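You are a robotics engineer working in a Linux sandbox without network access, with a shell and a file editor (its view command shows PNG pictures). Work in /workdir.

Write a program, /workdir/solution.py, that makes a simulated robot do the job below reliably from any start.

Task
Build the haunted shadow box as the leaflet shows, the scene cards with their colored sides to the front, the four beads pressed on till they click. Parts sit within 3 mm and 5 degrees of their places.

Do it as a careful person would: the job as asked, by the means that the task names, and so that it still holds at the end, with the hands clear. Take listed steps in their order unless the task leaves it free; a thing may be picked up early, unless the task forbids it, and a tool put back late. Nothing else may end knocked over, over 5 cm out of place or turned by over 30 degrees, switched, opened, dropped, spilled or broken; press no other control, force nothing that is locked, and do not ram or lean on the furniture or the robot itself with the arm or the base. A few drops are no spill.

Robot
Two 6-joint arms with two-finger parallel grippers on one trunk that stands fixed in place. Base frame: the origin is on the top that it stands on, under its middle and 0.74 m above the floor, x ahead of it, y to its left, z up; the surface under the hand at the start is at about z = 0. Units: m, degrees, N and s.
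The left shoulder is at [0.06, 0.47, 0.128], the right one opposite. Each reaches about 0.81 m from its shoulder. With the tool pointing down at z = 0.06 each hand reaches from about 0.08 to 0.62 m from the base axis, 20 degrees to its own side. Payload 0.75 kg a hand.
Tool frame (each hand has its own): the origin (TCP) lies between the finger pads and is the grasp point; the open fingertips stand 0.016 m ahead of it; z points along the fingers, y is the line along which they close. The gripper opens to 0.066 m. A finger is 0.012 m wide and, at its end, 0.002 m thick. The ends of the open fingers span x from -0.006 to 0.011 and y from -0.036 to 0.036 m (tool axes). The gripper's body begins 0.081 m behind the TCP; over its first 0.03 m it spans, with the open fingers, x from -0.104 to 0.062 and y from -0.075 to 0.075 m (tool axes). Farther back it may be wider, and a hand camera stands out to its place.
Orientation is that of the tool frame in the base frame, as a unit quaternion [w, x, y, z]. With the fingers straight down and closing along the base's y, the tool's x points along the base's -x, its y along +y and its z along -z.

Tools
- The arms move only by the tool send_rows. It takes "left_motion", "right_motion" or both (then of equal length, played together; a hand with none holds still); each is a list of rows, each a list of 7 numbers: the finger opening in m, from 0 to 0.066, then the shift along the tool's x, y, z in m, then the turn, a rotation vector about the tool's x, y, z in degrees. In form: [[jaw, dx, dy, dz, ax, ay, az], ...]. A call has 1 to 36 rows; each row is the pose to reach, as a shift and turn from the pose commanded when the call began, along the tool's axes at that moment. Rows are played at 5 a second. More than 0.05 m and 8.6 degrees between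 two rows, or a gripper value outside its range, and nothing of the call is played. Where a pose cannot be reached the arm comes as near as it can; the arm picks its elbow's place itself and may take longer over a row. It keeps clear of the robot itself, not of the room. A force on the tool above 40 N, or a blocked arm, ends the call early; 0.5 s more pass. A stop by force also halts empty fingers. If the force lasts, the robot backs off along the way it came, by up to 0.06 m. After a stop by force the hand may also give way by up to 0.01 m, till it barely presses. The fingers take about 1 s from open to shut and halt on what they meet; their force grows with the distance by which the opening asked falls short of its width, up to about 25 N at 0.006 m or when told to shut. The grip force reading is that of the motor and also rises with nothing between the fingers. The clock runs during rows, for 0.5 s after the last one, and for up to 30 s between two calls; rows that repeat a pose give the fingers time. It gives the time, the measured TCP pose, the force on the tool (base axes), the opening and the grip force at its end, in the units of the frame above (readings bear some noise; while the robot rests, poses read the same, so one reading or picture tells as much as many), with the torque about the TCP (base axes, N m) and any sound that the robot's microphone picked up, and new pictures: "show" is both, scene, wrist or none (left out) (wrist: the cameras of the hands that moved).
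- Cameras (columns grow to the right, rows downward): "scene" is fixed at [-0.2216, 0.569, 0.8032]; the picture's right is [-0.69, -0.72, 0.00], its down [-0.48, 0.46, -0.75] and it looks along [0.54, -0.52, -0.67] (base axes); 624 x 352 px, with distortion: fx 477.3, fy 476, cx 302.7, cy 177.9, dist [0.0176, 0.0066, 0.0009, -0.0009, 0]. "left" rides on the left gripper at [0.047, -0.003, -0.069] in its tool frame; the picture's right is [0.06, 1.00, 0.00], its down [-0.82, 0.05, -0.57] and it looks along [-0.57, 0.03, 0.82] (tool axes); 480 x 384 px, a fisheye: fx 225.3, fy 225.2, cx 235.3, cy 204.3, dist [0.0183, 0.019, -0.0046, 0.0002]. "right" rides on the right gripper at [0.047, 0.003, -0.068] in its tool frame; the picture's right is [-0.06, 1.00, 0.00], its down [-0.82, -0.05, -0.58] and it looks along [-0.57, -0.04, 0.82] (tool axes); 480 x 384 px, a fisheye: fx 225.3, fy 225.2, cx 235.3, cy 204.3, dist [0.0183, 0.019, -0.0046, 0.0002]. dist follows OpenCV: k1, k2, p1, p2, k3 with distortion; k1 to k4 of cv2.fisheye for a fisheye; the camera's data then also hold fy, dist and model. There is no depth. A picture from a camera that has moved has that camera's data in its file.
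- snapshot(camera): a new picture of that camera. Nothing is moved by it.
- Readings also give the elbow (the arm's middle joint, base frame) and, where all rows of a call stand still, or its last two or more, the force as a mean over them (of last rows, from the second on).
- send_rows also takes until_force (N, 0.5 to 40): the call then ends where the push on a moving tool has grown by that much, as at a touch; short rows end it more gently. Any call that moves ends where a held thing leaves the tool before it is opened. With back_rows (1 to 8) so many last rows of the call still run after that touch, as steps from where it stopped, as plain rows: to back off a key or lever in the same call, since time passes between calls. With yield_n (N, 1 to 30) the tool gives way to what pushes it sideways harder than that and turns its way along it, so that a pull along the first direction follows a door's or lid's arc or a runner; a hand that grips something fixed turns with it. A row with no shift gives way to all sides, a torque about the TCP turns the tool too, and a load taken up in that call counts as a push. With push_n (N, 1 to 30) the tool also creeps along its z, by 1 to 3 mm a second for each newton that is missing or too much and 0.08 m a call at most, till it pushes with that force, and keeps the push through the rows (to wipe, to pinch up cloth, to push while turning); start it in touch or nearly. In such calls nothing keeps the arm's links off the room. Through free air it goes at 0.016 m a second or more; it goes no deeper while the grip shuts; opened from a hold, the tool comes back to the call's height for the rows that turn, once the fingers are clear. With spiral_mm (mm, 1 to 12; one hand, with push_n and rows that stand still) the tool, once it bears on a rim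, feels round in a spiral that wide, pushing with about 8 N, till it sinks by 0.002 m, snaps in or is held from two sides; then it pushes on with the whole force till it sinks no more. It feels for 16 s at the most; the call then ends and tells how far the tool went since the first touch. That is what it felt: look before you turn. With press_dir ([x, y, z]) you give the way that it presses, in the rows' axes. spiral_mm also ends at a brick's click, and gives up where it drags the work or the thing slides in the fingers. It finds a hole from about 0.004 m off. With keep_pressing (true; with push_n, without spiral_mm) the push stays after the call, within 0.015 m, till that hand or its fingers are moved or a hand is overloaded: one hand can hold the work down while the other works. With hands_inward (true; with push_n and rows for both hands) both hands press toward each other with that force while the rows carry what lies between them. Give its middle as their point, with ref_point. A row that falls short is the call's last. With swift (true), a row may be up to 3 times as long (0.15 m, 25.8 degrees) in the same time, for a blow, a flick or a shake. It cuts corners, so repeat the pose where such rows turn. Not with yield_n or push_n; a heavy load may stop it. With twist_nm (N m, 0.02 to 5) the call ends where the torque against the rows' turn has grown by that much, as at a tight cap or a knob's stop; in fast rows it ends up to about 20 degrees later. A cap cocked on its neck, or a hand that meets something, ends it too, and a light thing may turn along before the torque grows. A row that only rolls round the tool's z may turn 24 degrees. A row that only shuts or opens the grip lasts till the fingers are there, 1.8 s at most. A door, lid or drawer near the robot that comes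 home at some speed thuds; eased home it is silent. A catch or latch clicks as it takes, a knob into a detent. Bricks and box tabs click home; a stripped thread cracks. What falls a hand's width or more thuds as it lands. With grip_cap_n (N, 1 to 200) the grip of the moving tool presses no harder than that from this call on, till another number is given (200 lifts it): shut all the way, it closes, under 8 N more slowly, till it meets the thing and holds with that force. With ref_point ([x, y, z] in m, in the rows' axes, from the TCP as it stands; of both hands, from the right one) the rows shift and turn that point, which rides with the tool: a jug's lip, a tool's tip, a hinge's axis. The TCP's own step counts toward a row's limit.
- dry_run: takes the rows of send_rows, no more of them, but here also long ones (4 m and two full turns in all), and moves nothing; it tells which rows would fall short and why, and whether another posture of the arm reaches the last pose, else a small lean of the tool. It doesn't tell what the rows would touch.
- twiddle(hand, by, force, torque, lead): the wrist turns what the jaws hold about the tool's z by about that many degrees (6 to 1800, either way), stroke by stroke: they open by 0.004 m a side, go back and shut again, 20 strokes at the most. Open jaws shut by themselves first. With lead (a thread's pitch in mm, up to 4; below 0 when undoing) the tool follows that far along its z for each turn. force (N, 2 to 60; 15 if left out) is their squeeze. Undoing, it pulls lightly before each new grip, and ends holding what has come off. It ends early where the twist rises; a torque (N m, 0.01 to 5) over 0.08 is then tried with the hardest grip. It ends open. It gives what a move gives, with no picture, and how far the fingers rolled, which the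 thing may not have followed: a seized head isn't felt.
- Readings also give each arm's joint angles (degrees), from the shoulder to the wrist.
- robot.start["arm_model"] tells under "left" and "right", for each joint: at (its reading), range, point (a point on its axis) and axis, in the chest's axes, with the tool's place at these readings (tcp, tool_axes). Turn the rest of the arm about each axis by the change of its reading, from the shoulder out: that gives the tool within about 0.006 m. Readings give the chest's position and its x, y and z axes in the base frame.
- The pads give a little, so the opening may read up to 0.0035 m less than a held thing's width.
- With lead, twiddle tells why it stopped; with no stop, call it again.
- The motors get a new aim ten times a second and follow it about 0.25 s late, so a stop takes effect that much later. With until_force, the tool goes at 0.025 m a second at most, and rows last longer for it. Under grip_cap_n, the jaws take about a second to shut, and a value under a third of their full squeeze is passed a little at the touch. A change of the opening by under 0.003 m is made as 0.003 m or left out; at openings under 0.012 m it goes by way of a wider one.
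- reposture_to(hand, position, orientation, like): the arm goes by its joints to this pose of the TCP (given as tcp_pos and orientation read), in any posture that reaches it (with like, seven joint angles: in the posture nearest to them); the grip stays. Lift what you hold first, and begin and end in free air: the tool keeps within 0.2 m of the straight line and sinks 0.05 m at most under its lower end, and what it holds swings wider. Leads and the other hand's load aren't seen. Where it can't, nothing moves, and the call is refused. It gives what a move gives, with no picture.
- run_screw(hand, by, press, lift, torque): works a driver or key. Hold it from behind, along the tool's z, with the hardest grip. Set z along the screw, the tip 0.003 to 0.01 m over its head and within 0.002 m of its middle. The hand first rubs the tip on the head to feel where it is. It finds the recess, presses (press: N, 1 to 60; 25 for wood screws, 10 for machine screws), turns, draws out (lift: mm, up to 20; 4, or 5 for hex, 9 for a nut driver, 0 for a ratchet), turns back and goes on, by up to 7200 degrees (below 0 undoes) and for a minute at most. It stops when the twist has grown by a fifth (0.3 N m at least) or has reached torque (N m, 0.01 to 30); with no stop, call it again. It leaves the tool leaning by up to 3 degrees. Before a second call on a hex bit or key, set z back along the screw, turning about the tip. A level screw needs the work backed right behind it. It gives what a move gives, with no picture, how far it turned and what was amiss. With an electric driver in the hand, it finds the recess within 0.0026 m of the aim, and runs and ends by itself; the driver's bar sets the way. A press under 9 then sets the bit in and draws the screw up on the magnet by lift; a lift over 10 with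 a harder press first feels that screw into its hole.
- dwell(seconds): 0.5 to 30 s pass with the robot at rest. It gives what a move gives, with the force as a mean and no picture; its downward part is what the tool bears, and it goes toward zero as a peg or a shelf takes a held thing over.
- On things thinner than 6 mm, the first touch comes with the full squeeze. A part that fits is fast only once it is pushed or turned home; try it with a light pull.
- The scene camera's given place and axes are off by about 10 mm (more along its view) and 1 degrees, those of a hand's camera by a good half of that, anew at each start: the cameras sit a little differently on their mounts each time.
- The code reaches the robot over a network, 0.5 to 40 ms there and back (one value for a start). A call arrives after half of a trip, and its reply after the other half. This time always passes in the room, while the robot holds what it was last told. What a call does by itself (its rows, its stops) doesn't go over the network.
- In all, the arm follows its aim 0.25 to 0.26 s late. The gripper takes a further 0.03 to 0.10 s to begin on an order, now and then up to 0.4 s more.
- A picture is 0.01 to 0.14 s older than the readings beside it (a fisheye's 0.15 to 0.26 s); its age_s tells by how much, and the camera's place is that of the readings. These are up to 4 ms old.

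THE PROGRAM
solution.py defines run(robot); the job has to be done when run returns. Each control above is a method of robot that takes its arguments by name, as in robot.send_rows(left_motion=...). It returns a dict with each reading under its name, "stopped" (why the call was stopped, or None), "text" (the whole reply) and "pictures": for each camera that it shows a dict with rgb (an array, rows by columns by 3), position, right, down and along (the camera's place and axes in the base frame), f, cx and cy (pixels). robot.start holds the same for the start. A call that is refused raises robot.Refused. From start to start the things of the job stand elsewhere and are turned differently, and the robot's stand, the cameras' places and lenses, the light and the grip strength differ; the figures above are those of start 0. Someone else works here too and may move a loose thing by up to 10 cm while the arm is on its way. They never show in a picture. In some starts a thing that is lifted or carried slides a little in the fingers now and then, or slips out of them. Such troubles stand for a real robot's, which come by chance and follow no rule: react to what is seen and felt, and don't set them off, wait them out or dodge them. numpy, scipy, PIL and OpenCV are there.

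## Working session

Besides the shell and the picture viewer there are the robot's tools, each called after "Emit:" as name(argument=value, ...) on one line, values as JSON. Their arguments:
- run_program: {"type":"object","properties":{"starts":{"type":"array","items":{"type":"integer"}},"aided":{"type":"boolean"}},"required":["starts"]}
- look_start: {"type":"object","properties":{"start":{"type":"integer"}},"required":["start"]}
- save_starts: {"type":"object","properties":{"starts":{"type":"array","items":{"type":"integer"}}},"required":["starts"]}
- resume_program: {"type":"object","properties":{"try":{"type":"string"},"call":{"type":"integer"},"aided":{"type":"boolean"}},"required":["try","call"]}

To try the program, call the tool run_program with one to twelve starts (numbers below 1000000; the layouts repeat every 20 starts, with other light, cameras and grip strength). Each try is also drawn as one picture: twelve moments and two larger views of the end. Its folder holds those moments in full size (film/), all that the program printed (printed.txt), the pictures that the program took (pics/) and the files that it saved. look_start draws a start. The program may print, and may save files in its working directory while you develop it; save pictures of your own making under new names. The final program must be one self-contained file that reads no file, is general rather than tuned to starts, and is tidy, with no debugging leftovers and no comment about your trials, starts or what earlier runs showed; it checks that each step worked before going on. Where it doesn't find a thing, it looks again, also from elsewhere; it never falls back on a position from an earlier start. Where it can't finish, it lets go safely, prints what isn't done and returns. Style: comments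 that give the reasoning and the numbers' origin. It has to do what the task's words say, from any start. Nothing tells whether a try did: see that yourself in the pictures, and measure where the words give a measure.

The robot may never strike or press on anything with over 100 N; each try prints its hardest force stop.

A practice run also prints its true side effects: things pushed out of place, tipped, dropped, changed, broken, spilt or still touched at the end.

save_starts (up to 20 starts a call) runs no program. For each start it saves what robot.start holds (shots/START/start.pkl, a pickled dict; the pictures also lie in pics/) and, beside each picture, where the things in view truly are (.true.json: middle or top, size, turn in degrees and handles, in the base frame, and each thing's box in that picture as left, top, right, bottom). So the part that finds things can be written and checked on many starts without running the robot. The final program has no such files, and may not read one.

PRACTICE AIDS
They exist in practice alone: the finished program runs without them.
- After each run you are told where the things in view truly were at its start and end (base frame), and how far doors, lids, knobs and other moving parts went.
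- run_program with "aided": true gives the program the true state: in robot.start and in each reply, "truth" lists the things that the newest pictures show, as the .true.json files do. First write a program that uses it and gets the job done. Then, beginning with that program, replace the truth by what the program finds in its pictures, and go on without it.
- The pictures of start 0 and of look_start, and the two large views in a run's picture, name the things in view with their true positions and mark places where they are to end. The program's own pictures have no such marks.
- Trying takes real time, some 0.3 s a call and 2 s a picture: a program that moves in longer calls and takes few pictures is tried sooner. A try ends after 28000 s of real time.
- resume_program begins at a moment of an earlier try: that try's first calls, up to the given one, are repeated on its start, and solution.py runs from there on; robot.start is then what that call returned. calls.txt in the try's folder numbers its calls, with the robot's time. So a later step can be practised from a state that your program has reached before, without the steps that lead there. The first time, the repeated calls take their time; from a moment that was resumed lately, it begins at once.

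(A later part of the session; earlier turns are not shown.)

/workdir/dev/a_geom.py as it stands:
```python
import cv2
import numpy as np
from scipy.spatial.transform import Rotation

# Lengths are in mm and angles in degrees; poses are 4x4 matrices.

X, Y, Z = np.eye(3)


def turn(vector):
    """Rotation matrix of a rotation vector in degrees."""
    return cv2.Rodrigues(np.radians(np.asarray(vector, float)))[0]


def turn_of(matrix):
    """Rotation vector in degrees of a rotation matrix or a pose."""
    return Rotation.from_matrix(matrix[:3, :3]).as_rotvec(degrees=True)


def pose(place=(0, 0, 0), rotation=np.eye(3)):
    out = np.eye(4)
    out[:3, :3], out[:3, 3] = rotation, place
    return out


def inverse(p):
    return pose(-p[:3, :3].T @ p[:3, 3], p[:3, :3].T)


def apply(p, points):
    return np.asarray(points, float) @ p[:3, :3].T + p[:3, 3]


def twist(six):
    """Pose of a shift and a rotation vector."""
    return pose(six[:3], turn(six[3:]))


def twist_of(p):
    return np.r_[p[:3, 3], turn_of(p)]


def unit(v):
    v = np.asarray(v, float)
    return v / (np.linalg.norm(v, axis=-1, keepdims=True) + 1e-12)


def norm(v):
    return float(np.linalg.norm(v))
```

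```bash
cd /workdir/dev; cat d_vision.py
```

```text
from b_shape import *


class Node:
    """A frame that hangs on a parent frame (or on the world), with the shape that it carries."""

    def __init__(self, name, local, parent=None, shape=None):
        self.name, self.local, self.parent, self.shape = name, local, parent, shape

    def world(self):
        return self.local if self.parent is None else self.parent.world() @ self.local

    def chain(self):
        return [self] + (self.parent.chain() if self.parent else [])

    def hang(self, parent):
        """Change the parent and stay in place."""
        here = self.world()
        self.parent, self.local = parent, here if parent is None else inverse(parent.world()) @ here


def variances(spread):
    return np.diag(np.maximum(np.ravel(spread), 0.01) ** 2)


def lookup(image, pixels):
    flat = pixels.reshape(-1, pixels.shape[-2], 2).astype(np.float32)
    out = cv2.remap(image, flat[..., 0], flat[..., 1], cv2.INTER_LINEAR, borderMode=cv2.BORDER_REPLICATE)
    return out.reshape(pixels.shape[:-1] + image.shape[2:])


def paint_match(rgb, paint):
    """0 to 1: how well white-balanced colours agree with paints. The 0.05 keeps the grain of dark
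    places out of the ratios."""
    log = np.log(np.maximum(rgb, 0) + 0.05)
    red, blue, leeway, least, most = np.moveaxis(PAINT_TABLE[paint], -1, 0)
    light = rgb.mean(-1)
    off = ((log[..., 0] - log[..., 1] - red) ** 2 + (log[..., 2] - log[..., 1] - blue) ** 2 / 2) / leeway ** 2
    return np.exp(-0.5 * (off + (np.maximum(least - light, 0) / 0.06) ** 2 + (np.maximum(light - most, 0) / 0.1) ** 2))


class View:
    """A picture of a hand's fisheye camera, and the node of that camera."""

    def __init__(self, picture, camera):
        self.camera, self.raw = camera, picture["rgb"]
        self.focal = np.array([picture["f"], picture["fy"]])
        self.centre = np.array([picture["cx"], picture["cy"]])
        self.dist = np.array(picture["dist"], float)
        rgb = cv2.GaussianBlur(self.raw.astype(np.float32), (0, 0), 0.6)
        self.rgb = rgb / self.white(rgb)
        rows, columns = np.indices(rgb.shape[:2])
        # The lens lights a circle 1.19 focal lengths in radius.
        self.open = (np.hypot(columns - self.centre[0], rows - self.centre[1]) < 1.14 * self.focal[0]).astype(np.float32)
        self.open[:3], self.open[-3:], self.open[:, :3], self.open[:, -3:] = 0, 0, 0, 0
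        self.own = set()
        self.maps = {}

    @staticmethod
    def white(rgb):
        """The colour of the table, the room's walls and the leaflet: the bright pixels with the most blue."""
        pixels = rgb[::4, ::4].reshape(-1, 3) + 1
        pixels = pixels[pixels[:, 2] >= np.percentile(pixels[:, 2], 88)]
        return np.median(pixels, 0)

    def project(self, points):
        """Pixels of points in the camera's frame."""
        r = np.hypot(points[..., 0], points[..., 1]) + 1e-9
        t = np.arctan2(r, points[..., 2])
        k, t2 = self.dist.astype(points.dtype), t * t
        scale = t * (1 + t2 * (k[0] + t2 * (k[1] + t2 * (k[2] + t2 * k[3])))) / r
        return points[..., :2] * scale[..., None] * self.focal.astype(points.dtype) + self.centre.astype(points.dtype)

    def pixels(self, world_points):
        return self.project(apply(inverse(self.camera.world()), world_points))

    def cover(self, world_points, margin):
        """Blank out what a convex body close to the lens hides. Lines bend in a fisheye picture, so the
        hull is taken in a flat projection and then bent."""
        points = apply(inverse(self.camera.world()), world_points)
        hull = cv2.convexHull((points[:, :2] / np.maximum(points[:, 2:], 1)).astype(np.float32), returnPoints=False)[:, 0]
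        rays = unit(points[hull])
        t = np.linspace(0, 1, 12)[None, :, None]
        outline = self.project((rays[:, None] * (1 - t) + np.roll(rays, -1, 0)[:, None] * t).reshape(-1, 3))
        outline = np.round(outline * 16).astype(np.int32)
        cv2.fillPoly(self.open, [outline], 0, shift=4)
        cv2.polylines(self.open, [outline], True, 0, 2 * margin + 1, shift=4)

    def edge_map(self, blur):
        """Edges as a field of doubled angles: a model edge scores where it runs along them, while
        clutter averages out."""
        if "edges" not in self.maps:
            log = np.log(self.rgb + 0.08)
            light = log.mean(2, keepdims=True)
            channels = np.concatenate([light, 1.5 * (log - light)], 2)
            gx, gy = (cv2.Sobel(channels, cv2.CV_32F, i, 1 - i) / 8 for i in (1, 0))
            xx, xy, yy = (gx * gx).sum(2), (gx * gy).sum(2), (gy * gy).sum(2)
            self.maps["edges"] = np.dstack([xx - yy, 2 * xy]) * (self.open / (xx + yy + 0.04 ** 2))[..., None]
        if blur not in self.maps:
            self.maps[blur] = cv2.GaussianBlur(self.maps["edges"], (0, 0), blur) * np.sqrt(1 + blur ** 2 / 2).astype(np.float32)
        return self.maps[blur]

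    def paint_map(self, paint, blur):
        if ("paint", paint) not in self.maps:
            self.maps["paint", paint] = (paint_match(self.rgb, paint) * self.open + 0.3 * (1 - self.open)).astype(np.float32)
        if (paint, blur) not in self.maps:
            self.maps[paint, blur] = cv2.GaussianBlur(self.maps["paint", paint], (0, 0), blur)
        return self.maps[paint, blur]


def hidden(points, eye, nodes, own=None):
    """Which world points lie behind the boxes of these nodes. The boxes of the points' own node are
    shrunk so that its surface stays in view, the others are grown to keep off their outlines."""
    out = np.zeros(len(points), bool)
    for node in nodes:
        if not len(node.shape.boxes):
            continue
        back = inverse(node.world())
        start, ends = apply(back, eye), apply(back, points)
        grow = -0.3 if node is own else 0.6
        low, high = node.shape.boxes[:, 0] - grow, node.shape.boxes[:, 1] + grow
        rate = 1 / (ends - start + 1e-9)
        a, b = (low.min(0) - start) * rate, (high.max(0) - start) * rate
        near = np.flatnonzero(np.minimum(a, b).max(1) < np.minimum(np.maximum(a, b).min(1), 1))
        if len(near):
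            a, b = (low - start) * rate[near, None], (high - start) * rate[near, None]
            enter, leave = np.minimum(a, b).max(2), np.maximum(a, b).min(2)
            out[near] |= ((enter < leave) & (enter < 1) & (leave > 0)).any(1)
    return out


class Outline:
    """The edge points of a node that a view should show."""

    def __init__(self, view, node, scene, masked=True):
        self.view, self.node = view, node
        shape, world = node.shape, node.world()
        eye = view.camera.world()[:3, 3]
        self.index = np.arange(len(shape.at))
        at = self.local_points()
        sight = apply(inverse(world), eye) - at
        distance = np.linalg.norm(sight, axis=1)
        sight = sight / distance[:, None]
        face, other = (sight * shape.face).sum(1), (sight * shape.other).sum(1)
        is_round = shape.radius != 0
        # An edge between two faces that are both in view is faint; it counts only where the narrower
        # face is 4 pixels wide, so that it isn't mixed up with the outline beside it.
        crease = (np.minimum(face, other) > 0) & ~is_round
        wide = np.minimum(face, other) * shape.width * view.focal[0] / distance > 4
        keep = is_round | ((np.maximum(face, other) > 0.03) & (~crease | wide | (shape.width > 90)))
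        keep &= np.abs((sight * shape.along).sum(1)) < 0.96
        # The way from the edge into the face that is turned more to the camera.
        first = ((face > other) | (shape.dark > 0))[:, None]
        front, rear = np.where(first, shape.face, shape.other), np.where(first, shape.other, shape.face)
        inward = np.where(is_round[:, None], shape.at - at, front * (front * rear).sum(1)[:, None] - rear)
        self.index, self.inward, self.crease = np.flatnonzero(keep), unit(inward[keep]), crease[keep]
        points, pixels, _ = self.place()
        seen = np.ones(len(points), bool)
        if len(points):
            seen = ~hidden(points, eye, [n for n in scene if n not in view.own], node)
            if masked:
                seen &= lookup(view.open, pixels[None])[0] > 0.99
        self.keep(seen)

    def keep(self, which):
        self.index, self.inward, self.crease = self.index[which], self.inward[which], self.crease[which]

    def local_points(self):
        shape, i = self.node.shape, self.index
        at, radius = shape.at[i], shape.radius[i, None]
        sight = apply(inverse(self.node.world()), self.view.camera.world()[:3, 3]) - at
        sight[:, 2] = 0
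        lean = np.minimum(np.abs(radius) / (np.linalg.norm(sight, axis=1, keepdims=True) + 1e-9), 1)
        sight = unit(sight)
        return at + radius * np.sqrt(1 - lean ** 2) * np.cross(Z, sight) + np.abs(radius) * lean * sight

    def place(self):
        """World points, their pixels, and the edges' outward normals in the picture."""
        local, world = self.local_points(), self.node.world()
        to_camera = inverse(self.view.camera.world()) @ world
        pixels, along, inward = self.view.project(apply(to_camera, np.array(
            [local, local + 0.1 * self.node.shape.along[self.index], local + 0.1 * self.inward])))
        normal = unit((along - pixels)[:, ::-1] * [1, -1])
        normal *= np.where(((inward - pixels) * normal).sum(1) > 0, -1, 1)[:, None]
        return apply(world, local), pixels, normal

    def measure(self, reach):
        """Seek each edge in the picture, up to reach pixels along its normal."""
        shape, view = self.node.shape, self.view
        _, pixels, normal = self.place()
        n = int(2 * reach)
        steps = np.arange(-n - 5, n + 6) * 0.5
        line = pixels[:, None] + normal[:, None] * steps[:, None]
        side = 1.3 * (normal[:, ::-1] * [1, -1])[:, None]
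        colour = (lookup(view.rgb, line) + lookup(view.rgb, line + side) + lookup(view.rgb, line - side)) / 3
        step = colour[:, 6:-2] - colour[:, 2:-6]
        slope = np.linalg.norm(colour[:, 5:-3] - colour[:, 3:-5], axis=2)
        # A change of hue counts for more than one of brightness, which may be a shadow.
        ratio = step / (colour[:, 4:-4] + 0.1)
        light = ratio.mean(2)
        contrast = np.sqrt(light ** 2 + 3 * ((ratio - light[..., None]) ** 2).sum(2))
        merit = contrast / (contrast + 0.15) * (contrast > 0.05)
        merit *= 0.1 + 0.9 * paint_match(colour[:, :-8], shape.paint[self.index, None]) ** 0.5
        merit *= (shape.dark[self.index, None] == 0) | (light < 0)
        before, peak, after = slope[:, :-2], slope[:, 1:-1], slope[:, 2:]
        steps = steps[5:-5]
        merit = merit[:, 1:-1] * ((peak >= before) & (peak > after))
        best = np.argmax(merit * np.exp(-0.5 * (steps / (0.6 * reach)) ** 2), 1)
        i = np.arange(len(best))
        before, peak, after = before[i, best], peak[i, best], after[i, best]
        offset = steps[best] + 0.25 * np.clip((after - before) / (2 * peak - before - after + 1e-9), -1, 1)
        self.found, self.normal = pixels + normal * offset[:, None], normal
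        self.merit = merit[i, best]

    def residual(self):
        """World points, how far (pixels) the found edges lie from them, and how that changes with them."""
        points = apply(self.node.world(), self.local_points())
        back = inverse(self.view.camera.world())
        moved = self.view.project(apply(back, points + 0.01 * np.vstack([[0, 0, 0], np.eye(3)])[:, None]))
        self.miss = ((self.found - moved[0]) * self.normal).sum(1)
        return points, self.miss, (((moved[1:] - moved[0]) * self.normal).sum(2) / 0.01).T

    def good(self):
        return (np.abs(self.miss) < 0.9) & (self.merit > 0.12)


class Fit:
    """Moves the free nodes until the edges of the targets lie on those in the views.

    covariance tells how far the free nodes may lie from where they are when the fit is made: six rows a
    node, shift and turn in its own axes. scene holds all that can hide something."""

    def __init__(self, views, targets, free, covariance, scene, masked=True):
        self.views, self.targets, self.free, self.scene, self.masked = views, targets, free, scene, masked
        self.stiffness, self.covariance = np.linalg.inv(covariance), covariance
        self.prior, self.outlines = self.state(), []

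    def state(self):
        return [node.local.copy() for node in self.free]

    def restore(self, state):
        for node, local in zip(self.free, state):
            node.local = local.copy()

    def drift(self):
        return np.concatenate([twist_of(inverse(p) @ node.local) for node, p in zip(self.free, self.prior)])

    def look(self):
        outlines = [Outline(view, node, self.scene, self.masked) for view in self.views for node in self.targets]
        self.outlines = [o for o in outlines if len(o.index)]

    def rows(self, outline):
        points, miss, gradient = outline.residual()
        jacobian = np.zeros((len(miss), 6 * len(self.free)))
        for k, node in enumerate(self.free):
            sign = (node in outline.node.chain()) - (node in outline.view.camera.chain())
            if sign:
                world = node.world()
                jacobian[:, 6 * k:6 * k + 3] = sign * gradient @ world[:3, :3]
                jacobian[:, 6 * k + 3:6 * k + 6] = sign * np.radians(np.cross(points - world[:3, 3], gradient) @ world[:3, :3])
        return jacobian, miss

    def run(self, reaches=(5, 3, 2, 1.5)):
        for k, reach in enumerate(reaches):
            if k in (0, len(reaches) - 2):
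                self.look()
            for outline in self.outlines:
                outline.measure(reach)
            for scale in (0.4 * reach, 0.25 * reach):
                matrix, pull = self.stiffness.copy(), -self.stiffness @ self.drift()
                for outline in self.outlines:
                    jacobian, miss = self.rows(outline)
                    # Neighbouring points share their errors, so each counts as good to 0.7 pixels only.
                    weight = outline.merit / (1 + (miss / scale) ** 2) / 0.7 ** 2
                    matrix += jacobian.T @ (jacobian * weight[:, None])
                    pull += jacobian.T @ (miss * weight)
                self.covariance = np.linalg.inv(matrix)
                for node, step in zip(self.free, (self.covariance @ pull).reshape(-1, 6)):
                    node.local = node.local @ twist(step)
        for outline in self.outlines:
            outline.residual()
        return self

    def support(self, *nodes):
        """The share of the edge points in view that lie on an edge in the pictures, and their number."""
        good = [o.good() for o in self.outlines if not nodes or o.node in nodes]
        good = np.concatenate(good) if good else np.zeros(0)
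        return good.sum() / max(len(good), 1), int(good.sum())

    def doubt(self, node):
        k = 6 * self.free.index(node)
        return np.sqrt(np.diag(self.covariance)[k:k + 6])


def candidates(views, targets, mover, doubt, scene, count=1500, keep=3):
    """Poses of the mover, which may be off with the covariance doubt, at which the targets' edges and colours agree best
    with the views: a random search that narrows round the best few."""
    random = np.random.default_rng(0)
    root, frame, sets = np.linalg.cholesky(doubt), mover.world(), []
    whiten = np.linalg.inv(root).T
    for view in views:
        eye = view.camera.world()
        edges, marks = [], []
        for node in targets:
            outline = Outline(view, node, scene, masked=False)
            points, _, normal = outline.place()
            edges.append(np.c_[points, normal[:, 0] ** 2 - normal[:, 1] ** 2, 2 * normal[:, 0] * normal[:, 1]][~outline.crease | (node.shape.dark[outline.index] > 0)])
            world, own = node.world(), node.shape.marks
            at = apply(world, own[:, :3])
            seen = ((eye[:3, 3] - at) * (own[:, 3:6] @ world[:3, :3].T)).sum(1) > 0
            seen &= ~hidden(at, eye[:3, 3], [n for n in scene if n not in view.own], node)
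            marks.append(np.c_[at, own[:, 6]][seen])
        edges, marks = random.permutation(np.vstack(edges))[:140], random.permutation(np.vstack(marks))[:60]
        sign = (mover in targets[0].chain()) - (mover in view.camera.chain())
        if sign and len(edges):
            points = apply(inverse(frame), np.vstack([edges[:, :3], marks[:, :3]])).astype(np.float32)
            sets.append((view, sign, inverse(eye) @ frame, points, edges[:, 3:].astype(np.float32), marks[:, 3].astype(int)))
    if not sets:
        return [mover.local.copy()]

    def score(trials, blur):
        rotations = Rotation.from_rotvec(trials[:, 3:], degrees=True).as_matrix()
        total = -0.01 * ((trials @ whiten) ** 2).sum(1)
        for view, sign, to_camera, points, angles, paints in sets:
            r, t = rotations, trials[:, :3]
            if sign < 0:
                r = r.transpose(0, 2, 1)
                t = -np.einsum("nij,nj->ni", r, t)
            r, t = (to_camera[:3, :3] @ r).astype(np.float32), apply(to_camera, t).astype(np.float32)
            pixels = view.project(points @ r.transpose(0, 2, 1) + t[:, None])
            total += (lookup(view.edge_map(blur), pixels[:, :len(angles)]) * angles).sum(2).mean(1) / len(sets)
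            for paint in set(paints):
                total += lookup(view.paint_map(paint, blur), pixels[:, len(angles):][:, paints == paint]).sum(1) * 0.7 / len(paints) / len(sets)
        return total

    def image_gap(a, b):
        view, sign, to_camera, points = sets[0][:4]
        at = [view.project(apply(to_camera @ (twist(x) if sign > 0 else inverse(twist(x))), points[::5])) for x in (a, b)]
        return np.median(np.linalg.norm(at[0] - at[1], axis=1))

    # The search starts as blurred as its trials lie apart in the picture.
    extent = np.sqrt(sum(image_gap(np.zeros(6), step) ** 2 for step in root.T))
    blurs = [b for b in (8.0, 5.0, 3.0) if b < 0.25 * extent] + [2.0, 1.2]
    trials = random.normal(size=(count, 6)) @ root.T
    trials[0] = 0
    seeds = []
    for trial in trials[np.argsort(-score(trials, blurs[0]))[:count // 10]]:
        if len(seeds) < keep and all(image_gap(trial, seed) > 1.5 * blurs[0] for seed in seeds):
            seeds.append(trial)
    results = []
    for mean in seeds:
        covariance = doubt * min(0.6, 2.5 * blurs[0] / extent) ** 2
        for blur in np.repeat(blurs, 2):
            trials = mean + random.normal(size=(130, 6)) @ np.linalg.cholesky(covariance + 1e-9 * np.eye(6)).T
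            trials[0] = mean
            scores = score(trials, blur)
            elite = trials[np.argsort(-scores)[:14]]
            covariance = 0.35 * covariance + 0.75 * (elite - mean).T @ (elite - mean) / len(elite)
            mean = elite[:7].mean(0)
        results.append((-scores.max(), mover.local @ twist(mean)))
    return [local for _, local in sorted(results, key=lambda r: r[0])]
```

```bash
cd /workdir/dev; cat e_arm.py harness.py devv.py
```

```text
from c_parts import *
from d_vision import *

# The arm as its motors reckon it (from robot.start["arm_model"]). Joints: waist, shoulder, elbow,
# forearm roll, wrist pitch, tool roll.
UPPER_ARM, FOREARM, HAND = np.array([59.55, 0, 300]), 300, 199.8
# The limits keep off the stops, off a straight wrist, and off an elbow so straight that a millimetre of
# reach takes more than a degree.
JOINT_LOW = np.array([-120, -80, 28, -120, 12, -172])
JOINT_HIGH = np.array([120, 67, 170, 120, 123, 172])
FOREARM_HULL = Hulls(box((-38, -38, -330), (38, 38, 30)))
OPEN = 66
DOWN = np.diag([-1.0, 1, -1])
PAD = np.array([3.3, 0, 11.5])  # the fingers toe in, so they grip just behind their tips

# How the true arm differs from that: mean and spread of six joint offsets, of the shift and tilt of the
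# arm's foot, of the shift and turn of the tool, of three joints' give under load, and of two links' lengths.
FLAW_MEAN = np.array([0, 0, 0, 0, 0, 0, -3.5, 0, -1.5, 0, 0, 0, 0.2, 0, -0.5, 0, -0.2, 0, 0.1, -0.6, 1, 0, 0])
FLAW_SPREAD = np.array([1.5, 1, 1, 3, 2.5, 3.5, 2.5, 2.5, 2, 0.3, 0.4, 0.05, 0.4, 0.4, 0.6, 0.2, 0.2, 0.2, 0.6, 1, 3, 1.5, 1.5])

# How far each joint rests from its command: a constant, sag per load, and friction, plain and per load.
LAG_MEAN = np.array([(0, 0, -0.2, 0), (0, 1.35, -0.05, -0.87), (0.05, 1.5, -0.18, -0.62), (0, 3, -0.08, 0), (0, 3, -0.12, 0), (0, 0, -0.33, 0)])
LAG_SPREAD = np.array([(0.03, 0, 0.05, 0), (0.2, 0.4, 0.1, 0.2), (0.15, 0.4, 0.08, 0.1), (0.05, 2, 0.05, 0), (0.1, 2, 0.05, 0),
                       (0.08, 0, 0.08, 0)])


class Unreachable(Exception):
    pass


def links(shoulder, q, stretch=(0, 0)):
    """The tool's pose, and the load that the arm's weight puts on each joint (in about 10 N m)."""
    r0 = turn(q[0] * Z)
    r1 = r0 @ turn(q[1] * Y)
    r2 = r1 @ turn(q[2] * Y)
    r3 = r2 @ turn(q[3] * Z)
    r5 = r3 @ turn(q[4] * Y) @ turn(q[5] * Z)
    upper, fore, hand = r1 @ UPPER_ARM * (1 + stretch[0] / 306), r2[:, 2] * (FOREARM + stretch[1]), r5[:, 2] * HAND
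    moments = np.array([0 * hand, 2.2 * upper + 1.3 * fore + hand / 2, 1.3 * fore + hand / 2, hand / 2, hand / 2, 0 * hand])
    axes = np.array([Z, r0[:, 1], r0[:, 1], r2[:, 2], r3[:, 1], Z])
    return pose(shoulder + upper + fore + hand, r5), (axes[:, 1] * moments[:, 0] - axes[:, 0] * moments[:, 1]) / 1000


def joints(shoulder, tool):
    """Joint angles for a tool pose, with the elbow up."""
    wrist = tool[:3, 3] - HAND * tool[:3, 2] - shoulder
    upper, bend = norm(UPPER_ARM), np.arctan2(UPPER_ARM[0], UPPER_ARM[2])
    elbow = np.arccos(np.clip((wrist @ wrist - upper ** 2 - FOREARM ** 2) / (2 * upper * FOREARM), -1, 1))
    lean = np.arctan2(norm(wrist[:2]), wrist[2]) - np.arctan2(FOREARM * np.sin(elbow), upper + FOREARM * np.cos(elbow))
    q = np.degrees([np.arctan2(wrist[1], wrist[0]), lean - bend, elbow + bend])
    r = (turn(q[0] * Z) @ turn((q[1] + q[2]) * Y)).T @ tool[:3, :3]
    return np.r_[q, np.degrees([np.arctan2(r[1, 2], r[0, 2]), np.arccos(np.clip(r[2, 2], -1, 1)), np.arctan2(r[2, 1], -r[2, 0])])]


def within_limits(q, margin=0):
    return (q > JOINT_LOW + margin).all() and (q < JOINT_HIGH - margin).all()


class Arm:
    """An arm with its hand and camera. Poses given to it are true ones: it makes up for the flaws that the
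    pictures have shown, and for the joints' sag and friction, which it learns as it moves."""

    def __init__(self, robot, name):
        self.robot, self.name = robot, name
        self.side = 1 if name == "left" else -1
        self.shoulder = np.array([60, 470 * self.side, 128.0])
        self.flaws, self.nudge = FLAW_MEAN.copy(), np.eye(4)
        self.lag, self.lag_doubt = LAG_MEAN.copy(), np.array([np.diag(s ** 2) for s in LAG_SPREAD])
        self.tool = Node("palm", np.eye(4), None, palm_shape())
        self.fingers = [Node("finger", np.eye(4), self.tool, finger_shape(side)) for side in (-1, 1)]
        self.camera = Node("camera", np.eye(4), self.tool)
        self.pinch = Node("pinch", pose(PAD), self.tool)
        self.command, self.adrift, self.jaw, self.held, self.other = None, True, OPEN, None, None
        self.read(robot.start)

    def true_pose(self, q, flaws=None):
        f = self.flaws if flaws is None else flaws
        load = links(self.shoulder, q)[1]
        tool = links(np.zeros(3), q + f[:6] + load * f[[18, 18, 19, 20, 20, 20]], f[21:23])[0]
        return pose(self.shoulder) @ twist(f[6:12]) @ tool @ twist(f[12:18])

    def flaw_effects(self):
        back = inverse(self.true_pose(self.q))
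        return np.array([twist_of(back @ self.true_pose(self.q, self.flaws + step)) / 0.01
                         for step in 0.01 * np.eye(len(self.flaws))]).T

    def solve(self, target, rounds=4):
        """The joint readings at which the tool truly is at the target."""
        target = target @ inverse(self.nudge)
        guess = target
        for _ in range(rounds):
            guess = guess @ inverse(self.true_pose(joints(self.shoulder, guess))) @ target
        return joints(self.shoulder, guess)

    def reaches(self, target, margin=0):
        return within_limits(self.solve(target), margin)

    def leaning(self, target):
        """The target, with the fingers leaning away from the shoulder as far as it takes to reach it."""
        axis = unit(np.cross(target[:3, 3] - self.shoulder, Z))
        for angle in range(0, 70, 3):
            leant = pose(target[:3, 3], turn(axis * angle) @ target[:3, :3])
            if self.reaches(leant, 5):
                return leant
        return target

    def read(self, reply):
        self.reply = reply
        w, x, y, z = reply[self.name + "_orientation"]
        read = pose(1000 * np.array(reply[self.name + "_tcp_pos"]), Rotation.from_quat([x, y, z, w]).as_matrix())
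        # The joint angles are given to 0.1 degrees and pin the tool's turn better than its quaternion does.
        angles = np.array(reply[self.name + "_joint angles"])[[0, 1, 3, 4, 5, 6]] * np.array([-self.side, 1, 1] * 2)[[0, 1, 2, 3, 4, 0]]
        read = read @ pose(rotation=turn(0.5 * turn_of(inverse(read) @ links(self.shoulder, angles)[0])))
        self.q = joints(self.shoulder, read)
        self.opening = 1000 * reply[self.name + "_opening"]
        self.tool.local = self.true_pose(self.q) @ self.nudge
        for finger, side in zip(self.fingers, (-1, 1)):
            finger.local = pose(side * self.opening / 2 * Y)

    def here(self):
        return self.tool.local.copy()

    def lag_terms(self, q, way):
        load = links(self.shoulder, q)[1]
        return np.array([np.ones(6), load, way, way * np.abs(load)]).T

    def learn_lag(self, terms, lag, noise):
        for j in np.flatnonzero(np.abs(terms[:, 2]) == 1):
            doubt = self.lag_doubt[j]
            doubt[0, 0] += 0.015 ** 2
            gain = doubt @ terms[j] / (terms[j] @ doubt @ terms[j] + noise ** 2)
            self.lag[j] += gain * np.clip(lag[j] - self.lag[j] @ terms[j], -0.5, 0.5)
            doubt -= np.outer(gain, terms[j] @ doubt)

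    def call(self, control, **arguments):
        """A stop makes the pose that each arm has reached its new command. False after a stop."""
        reply = getattr(self.robot, control)(**arguments)
        for arm in (self, self.other):
            arm.read(reply)
            if reply["stopped"]:
                arm.command, arm.adrift = links(arm.shoulder, arm.q)[0], True
        return not reply["stopped"]

    def anchor_command(self):
        """Rows count from the commanded pose, which no reading tells; only reposture_to sets it outright."""
        q = self.q - (self.lag * self.lag_terms(self.q, np.zeros(6))).sum(1)
        self.command, self.adrift = links(self.shoulder, q)[0], False
        self.call("reposture_to", hand=self.name, position=(self.command[:3, 3] / 1000).tolist(),
                  orientation=np.roll(Rotation.from_matrix(self.command[:3, :3]).as_quat(), 1).tolist(),
                  like=list(self.reply[self.name + "_joint angles"]))

    def send(self, commands, **options):
        """Play commanded poses, in as many rows and calls as it takes. False if the robot stopped early."""
        poses = [self.command]
        for command in commands:
            step = twist_of(inverse(poses[-1]) @ command)
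            parts = int(max(norm(step[:3]) / 48, norm(step[3:]) / 8.3)) + 1
            poses += [poses[-1] @ twist(step * k / parts) for k in range(1, parts + 1)]
        for first in range(1, len(poses), 36):
            batch = poses[first:first + 36]
            rows = [[self.jaw / 1000, *(twist_of(inverse(self.command) @ p) / [1000, 1000, 1000, 1, 1, 1]).tolist()] for p in batch]
            self.command = batch[-1]
            if not self.call("send_rows", **{self.name + "_motion": rows}, **options):
                return False
        return True

    def hand_hulls(self, jaw, part=None, grasp=None):
        """The hand's bodies in the tool's frame, with a part held by a grasp (the tool in the part's frame)."""
        hulls = [finger.shape.hulls.moved(pose(side * jaw / 2 * Y)) for finger, side in zip(self.fingers, (-1, 1))]
        return Hulls.join(hulls + [self.tool.shape.hulls] + ([part.shape.hulls.moved(inverse(grasp))] if part else []))

    def grasp(self):
        return inverse(self.pinch.local @ self.held.local)

    def load(self):
        if self.held:
            return self.hand_hulls(self.opening, self.held, self.grasp())
        return self.hand_hulls(max(self.opening, self.jaw))

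    def body(self, q, hand):
        """The bodies of the forearm and of the hand, with what it carries, at these joint readings."""
        tool = self.true_pose(q)
        forearm = pose(tool[:3, 3] - HAND * tool[:3, 2], turn(q[0] * Z) @ turn((q[1] + q[2]) * Y))
        return Hulls.join([hand.moved(tool), FOREARM_HULL.moved(forearm)])

    def follow(self, path, rest=1, free=True):
        """Go along joint readings, a row each. Each joint's command leads it by the joint's friction."""
        commands, last = [self.command], self.q
        for q in path:
            terms = self.lag_terms(q, np.clip((q - last) / 0.02, -1, 1))
            aim, last = q - (self.lag * terms).sum(1), q
            commands.append(links(self.shoulder, aim)[0])
        start = self.q
        done = self.send(commands[1:] + commands[-1:] * rest)
        if done and free and not self.adrift:
            self.learn_lag(terms * (np.abs(last - start) > 0.15)[:, None], self.q - aim, 0.25)
        return done

    def line(self, target, step, start=None):
        """Joint readings along a straight line, eased at both ends. The tool rolls whichever way round
        keeps its joint off the stop."""
        start = self.here() if start is None else start
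        change = inverse(start) @ target
        axis = np.cross(Z, change[:3, 2])
        swing = unit(axis) * np.degrees(np.arctan2(norm(axis), change[2, 2]))
        roll = turn_of(turn(-swing) @ change[:3, :3])[2]
        for roll in (roll, roll - np.sign(roll) * 360):
            length = max(norm(change[:3, 3]) / step, np.hypot(norm(swing), roll) / min(6.5, step / 3))
            if length > 2.5:
                speed = np.r_[0.4, np.ones(int(np.ceil(length - 0.8))), 0.4]
            else:
                speed = np.ones(max(1, int(np.ceil(length))))
            path = np.array([self.solve(start @ pose(t * change[:3, 3], turn(t * swing) @ turn(t * roll * Z)))
                             for t in np.cumsum(speed) / speed.sum()])
            if np.abs(np.diff(np.r_[self.solve(start)[5], path[:, 5]])).max() < 90 and within_limits(path[-1], -1.5):
                return list(path)
        raise Unreachable(f"the {self.name} arm cannot reach {np.round(target[:3, 3])}")

    def move(self, *targets, step=32, jaw=None, rest=1, free=True):
        """Straight lines through the targets, at step mm a row."""
        if jaw is not None:
            self.jaw = jaw
        if norm((targets[-1] - self.here())[:3, 3]) > 100:
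            self.nudge = np.eye(4)
        path, start = [], self.true_pose(self.q) @ self.nudge
        for target in targets:
            path, start = path + self.line(target, step, start), target
        return self.follow(path, rest, free)

    def settle(self, target, point=np.zeros(3), within=0.5, tries=5):
        """Correct the pose until a point that rides with the tool is that near where the target puts it."""
        for _ in range(tries):
            if norm((apply(self.here(), point) - apply(target, point)) * [1, 1, 0.5]) < within:
                break
            self.move(target, step=8)

    def set_jaw(self, jaw):
        self.jaw = jaw
        self.send([self.command] * 2)

    def view(self, picture=None):
        picture = picture or self.robot.snapshot(camera=self.name)["pictures"][self.name]
        view = View(picture, self.camera)
        view.own = {self.tool, *self.fingers}
        return view

    def mask_fingers(self, view):
        for finger, side in zip(self.fingers, (-1, 1)):
            view.cover(apply(finger.world(), FINGER * [1, side, 1]), 2)
        return view

    def find_camera(self):
        """The camera sits some millimetres off its stated place; the fingers in its picture tell where."""
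        picture = self.robot.start["pictures"][self.name]
        axes = np.array([picture["right"], picture["down"], picture["along"]], float).T
        stated = pose(1000 * np.array(picture["position"]), Rotation.from_matrix(axes).as_matrix())
        self.camera.local = inverse(links(self.shoulder, self.q)[0]) @ stated
        covariance, view = variances([6, 6, 6, 0.5, 0.5, 0.5]), self.view(picture)
        fit = Fit([view], self.fingers, [self.camera], covariance, [])
        self.camera.local = candidates([view], self.fingers, self.camera, covariance, [])[0]
        fit.run()
        for jaw in (36, 16):
            self.set_jaw(jaw)
            fit = Fit([self.view()], self.fingers, [self.camera], fit.covariance, []).run((3, 2, 1.5))
        self.jaw = OPEN
"""practice only: logs calls, pictures and fits"""
import sys,pickle,time,os,copy
import numpy as np,cv2
import d_vision,e_arm,f_world,devv
from a_geom import *
np.set_printoptions(precision=2,suppress=True,linewidth=220)
class H: pass
h=H();h.n=0;h.pic=0;h.log=[];h.moves=[];h.truth=None;h.time=0;h.draw=True
class Robot:
    def __init__(s,r): s._r=r;s.start=r.start;s.Refused=r.Refused
    def __getattr__(s,k):
        f=getattr(s._r,k)
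        def g(**kw):
            o=f(**kw);h.n+=1;h.time=o.get('time',h.time)
            if o.get('truth'): h.truth=o['truth']
            if o.get('stopped') or 'short' in o['text'] or o.get('sound'): print(f'  [{h.n}] {k}:',o.get('stopped'),'|',' '.join(l for l in o['text'].split('\n') if not l.startswith(('left_','right_','chest','time')))[:500],o.get('sound',''))
            if k=='snapshot':
                p=dict(o['pictures'][kw['camera']]);p['hand']=kw['camera'];p['truth']=o.get('truth');p['call']=h.n;o['pictures'][kw['camera']]=p;h.log.append(p);p['i']=len(h.log)-1
            return o
        return g
def start(robot,n0=0):
    sys.stdout=open('dbg.txt','w',buffering=1);os.makedirs('fit',exist_ok=True);h.n=n0
    return Robot(robot)
_view=e_arm.Arm.view
def view(s,picture=None):
    v=_view(s,picture)
    if picture is None:
        p=h.log[-1];p['q']=s.q.copy();p['opening']=s.opening;v.p=p
    return v
e_arm.Arm.view=view
_follow=e_arm.Arm.follow
def follow(s,path,rest=1,free=True):
    q0=s.q.copy();c0=s.command.copy();r=_follow(s,path,rest,free)
    prev=path[-2] if len(path)>1 else q0
    h.moves.append(dict(n=h.n,hand=s.name,q0=q0,goal=path[-1],way=np.clip((path[-1]-prev)/.02,-1,1),cmd=e_arm.joints(s.shoulder,s.command),c0=c0,c1=s.command.copy(),q=s.q.copy(),free=free,rows=len(path),force=s.reply[s.name+'_ft_force'],held=s.held.name if s.held else None))
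    e=s.true_pose(s.q)[:3,3]-s.true_pose(path[-1])[:3,3]
    print(f'  [{h.n}] t={h.time} {s.name} rows {len(path)} at',s.here()[:3,3].round(1),'err',e,'rot',round(norm(turn_of(inverse(s.true_pose(s.q))@s.true_pose(path[-1]))),2),'F',np.array(s.reply[s.name+'_ft_force']),'jaw',round(s.opening,1),'' if free else 'contact')
    return r
e_arm.Arm.follow=follow
_commit=f_world.World.commit
def commit(w,fit):
    d=fit.drift().reshape(-1,6);_commit(w,fit)
    print(f'  [{h.n}] fit pics',[v.p['i'] for v in fit.views],' '.join(f'{n.name}:{fit.support(n)[0]:.2f}/{fit.support(n)[1]}' for n in fit.targets if fit.support(n)[1]))
    for n,x in zip(fit.free,d):
        if np.abs(x).max()>.25: print('      ',n.name,x,'+-',fit.doubt(n))
    for v in fit.views: note(w,v,fit)
f_world.World.commit=commit
def note(w,v,fit=None):
    v.p['cam']=v.camera.world();v.p['poses']=[(n.name,n.world()) for n in w.scene];v.p['mount']=v.camera.local.copy()
    if fit is not None and h.draw: cv2.imwrite(f'fit/{v.p["i"]:03d}_{v.p["hand"]}.jpg',devv.draw(fit,v)[::-1,::-1,::-1],[1,88])
def finish():
    pickle.dump(h.log,open('log.pkl','wb'));pickle.dump(h.moves,open('moves.pkl','wb'));print('calls',h.n,'pics',len(h.log),'time',h.time,'cpu',time.process_time())
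import pickle,time
from d_vision import *
import lib
np.set_printoptions(precision=2,suppress=True,linewidth=170)
def mm(M): M=M.copy();M[:3,3]*=1000;return M
def draw(fit,view,s=2,extra=()):
    im=cv2.resize(np.clip(view.rgb*200,0,255).astype(np.uint8),None,fx=s,fy=s,interpolation=cv2.INTER_CUBIC)
    m=cv2.resize(view.open,None,fx=s,fy=s)<0.5;im[m,2]=np.clip(im[m,2]+40.,0,255)
    for o in fit.outlines:
        if o.view is not view: continue
        _,px,n=o.place();g=o.good() if hasattr(o,'miss') else np.ones(len(px),bool)
        for p,k in zip(px,g): cv2.circle(im,tuple(np.round(((p+.5)*s-.5)*16).astype(int)),int(8*s**.7),(0,255,0) if k else (255,0,0),-1,cv2.LINE_AA,4)
    return im
def ba(fits,build,g,names,free_extra=None,iters=4,verbose=True):
    """adjust geometry g[names]; build(g) must (re)assign shapes of nodes"""
    for it in range(iters):
        build(g);n=len(names);H=np.eye(n)/3**2;b=np.zeros(n);tot=[]
        for f in fits: f.run((2,1.5) if it else (3,2,1.5))
        D=[[] for f in fits];base=[[o.residual()[1].copy() for o in f.outlines] for f in fits]
        for k in names:
            g2=dict(g);g2[k]+=1e-4;build(g2)
            for f,d,b0 in zip(fits,D,base): d.append(np.concatenate([(m0-o.residual()[1])/1e-4 for o,m0 in zip(f.outlines,b0)]))
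        build(g)
        for f,d in zip(fits,D):
            J,r=map(np.concatenate,zip(*[f.rows(o) for o in f.outlines]));w=np.concatenate([o.merit for o in f.outlines])/(1+(r/.4)**2)/.49
            G=np.array(d).T;A=np.linalg.inv(J.T@(J*w[:,None])+f.stiffness);B=G.T@(J*w[:,None])
            H+=G.T@(G*w[:,None])-B@A@B.T;b+=G.T@(r*w)-B@A@(J.T@(r*w)-f.stiffness@f.drift());tot.append(r[w>.2])
        C=np.linalg.inv(H);x=C@b
        for k,v in zip(names,x): g[k]+=v*(1.4 if it<iters-1 else 1)
    build(g)
    if verbose: print('rms',np.concatenate(tot).std().round(3),' '.join(f'{k}={g[k]:.2f}±{s:.2f}' for k,s in zip(names,np.sqrt(np.diag(C)))))
    return g
FINGER=np.array([(8.25,0,16.7),(-1.55,0,16.7),(8.25,2,16.7),(-1.55,2,16.7),(-27.7,7.2,-55),(21.5,31.1,-50),(-27.7,33,-55),(28,9,-55),(28,34,-57),(19,4.5,-35)])
def mkview(p,mount=None):
    """view with free camera node; fingers masked"""
    h=p['hand'];r=p['read'];tool=Node('tool',mm(lib.meas(r,h)));m0=inverse(tool.local)@mm(lib.camT(p))
    cam=Node('cam',m0 if mount is None else mount,tool);v=View(p,cam);v.tool=tool;v.p=p;v.q=lib.qest(r,h);v.read=tool.local.copy()
    return v
def finger_shape(s):
    sh=Shape();m=np.array([1,s,1])
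    A,B,C,D,E=[np.array(v)*m for v in ((8.25,0,16.69),(-1.55,0,16.69),(-27.65,7.21,-55),(21.51,31.14,-50),(8.25,1.94,16.69))]
    sh.edge(A,B,-s*Y,Z,'black',2.2)
    sh.edge(B,B+.85*(C-B),-s*Y,-X+.3*Z,'black',4.2)
    sh.edge(E,E+.7*(D-E),X+.3*Z,s*Y-.3*X,'black',3.3)
    sh.mark([3],[s*2],[10,0,-10],X-s*Y,'black')
    return sh.done()
FS={s:finger_shape(s) for s in (-1,1)}
def fit_mount(pics):
    v=mkview(pics[0]);m0=v.camera.local.copy();cam=Node('cam',m0.copy())
    class MF(Fit):
        def look(s): s.outlines=[Outline(v,n,[]) for v,ns in s.pairs for n in ns]
    m=MF([],[],{cam:[6,6,6,.5,.5,.5]},[])
    m.pairs=[(View(p,cam),[Node('f',pose([0,s*p['read'][p['hand']+'_opening']*500,0]),None,FS[s]) for s in (-1,1)]) for p in pics]
    cam.local=candidates([m.pairs[0][0]],m.pairs[0][1],cam,[4,4,4,.5,.5,.5],[])[0]
    m.run();return cam.local
def mask(v,margin=2):
    o=v.p['read'][v.p['hand']+'_opening']*500
    for s in (-1,1): v.cover(apply(v.tool.world(),(FINGER+[0,o,0])*[1,s,1]),margin)
    return v
def truth(p,name,k=0):
    t=[t for t in p['truth'] if name in t['name']][k];return pose([t['centre'][0]*1000,t['centre'][1]*1000,0],turn(Z*(t['yaw']+90)))
def locate(v,targets,scene,spread=(12,12,12,3,3,3),keep=3,extra={}):
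    """move the tool node of the view"""
    f=Fit([v],targets,{v.tool:spread,**extra},scene);best=None;s0=f.state()
    for c in candidates([v],targets,v.tool,spread,scene,keep=keep):
        f.restore(s0);v.tool.local=c;f.run();sc=f.support()[1]
        if best is None or sc>best[0]:best=(sc,f.state())
    f.restore(best[1]);f.run((2,1.5));return f
```

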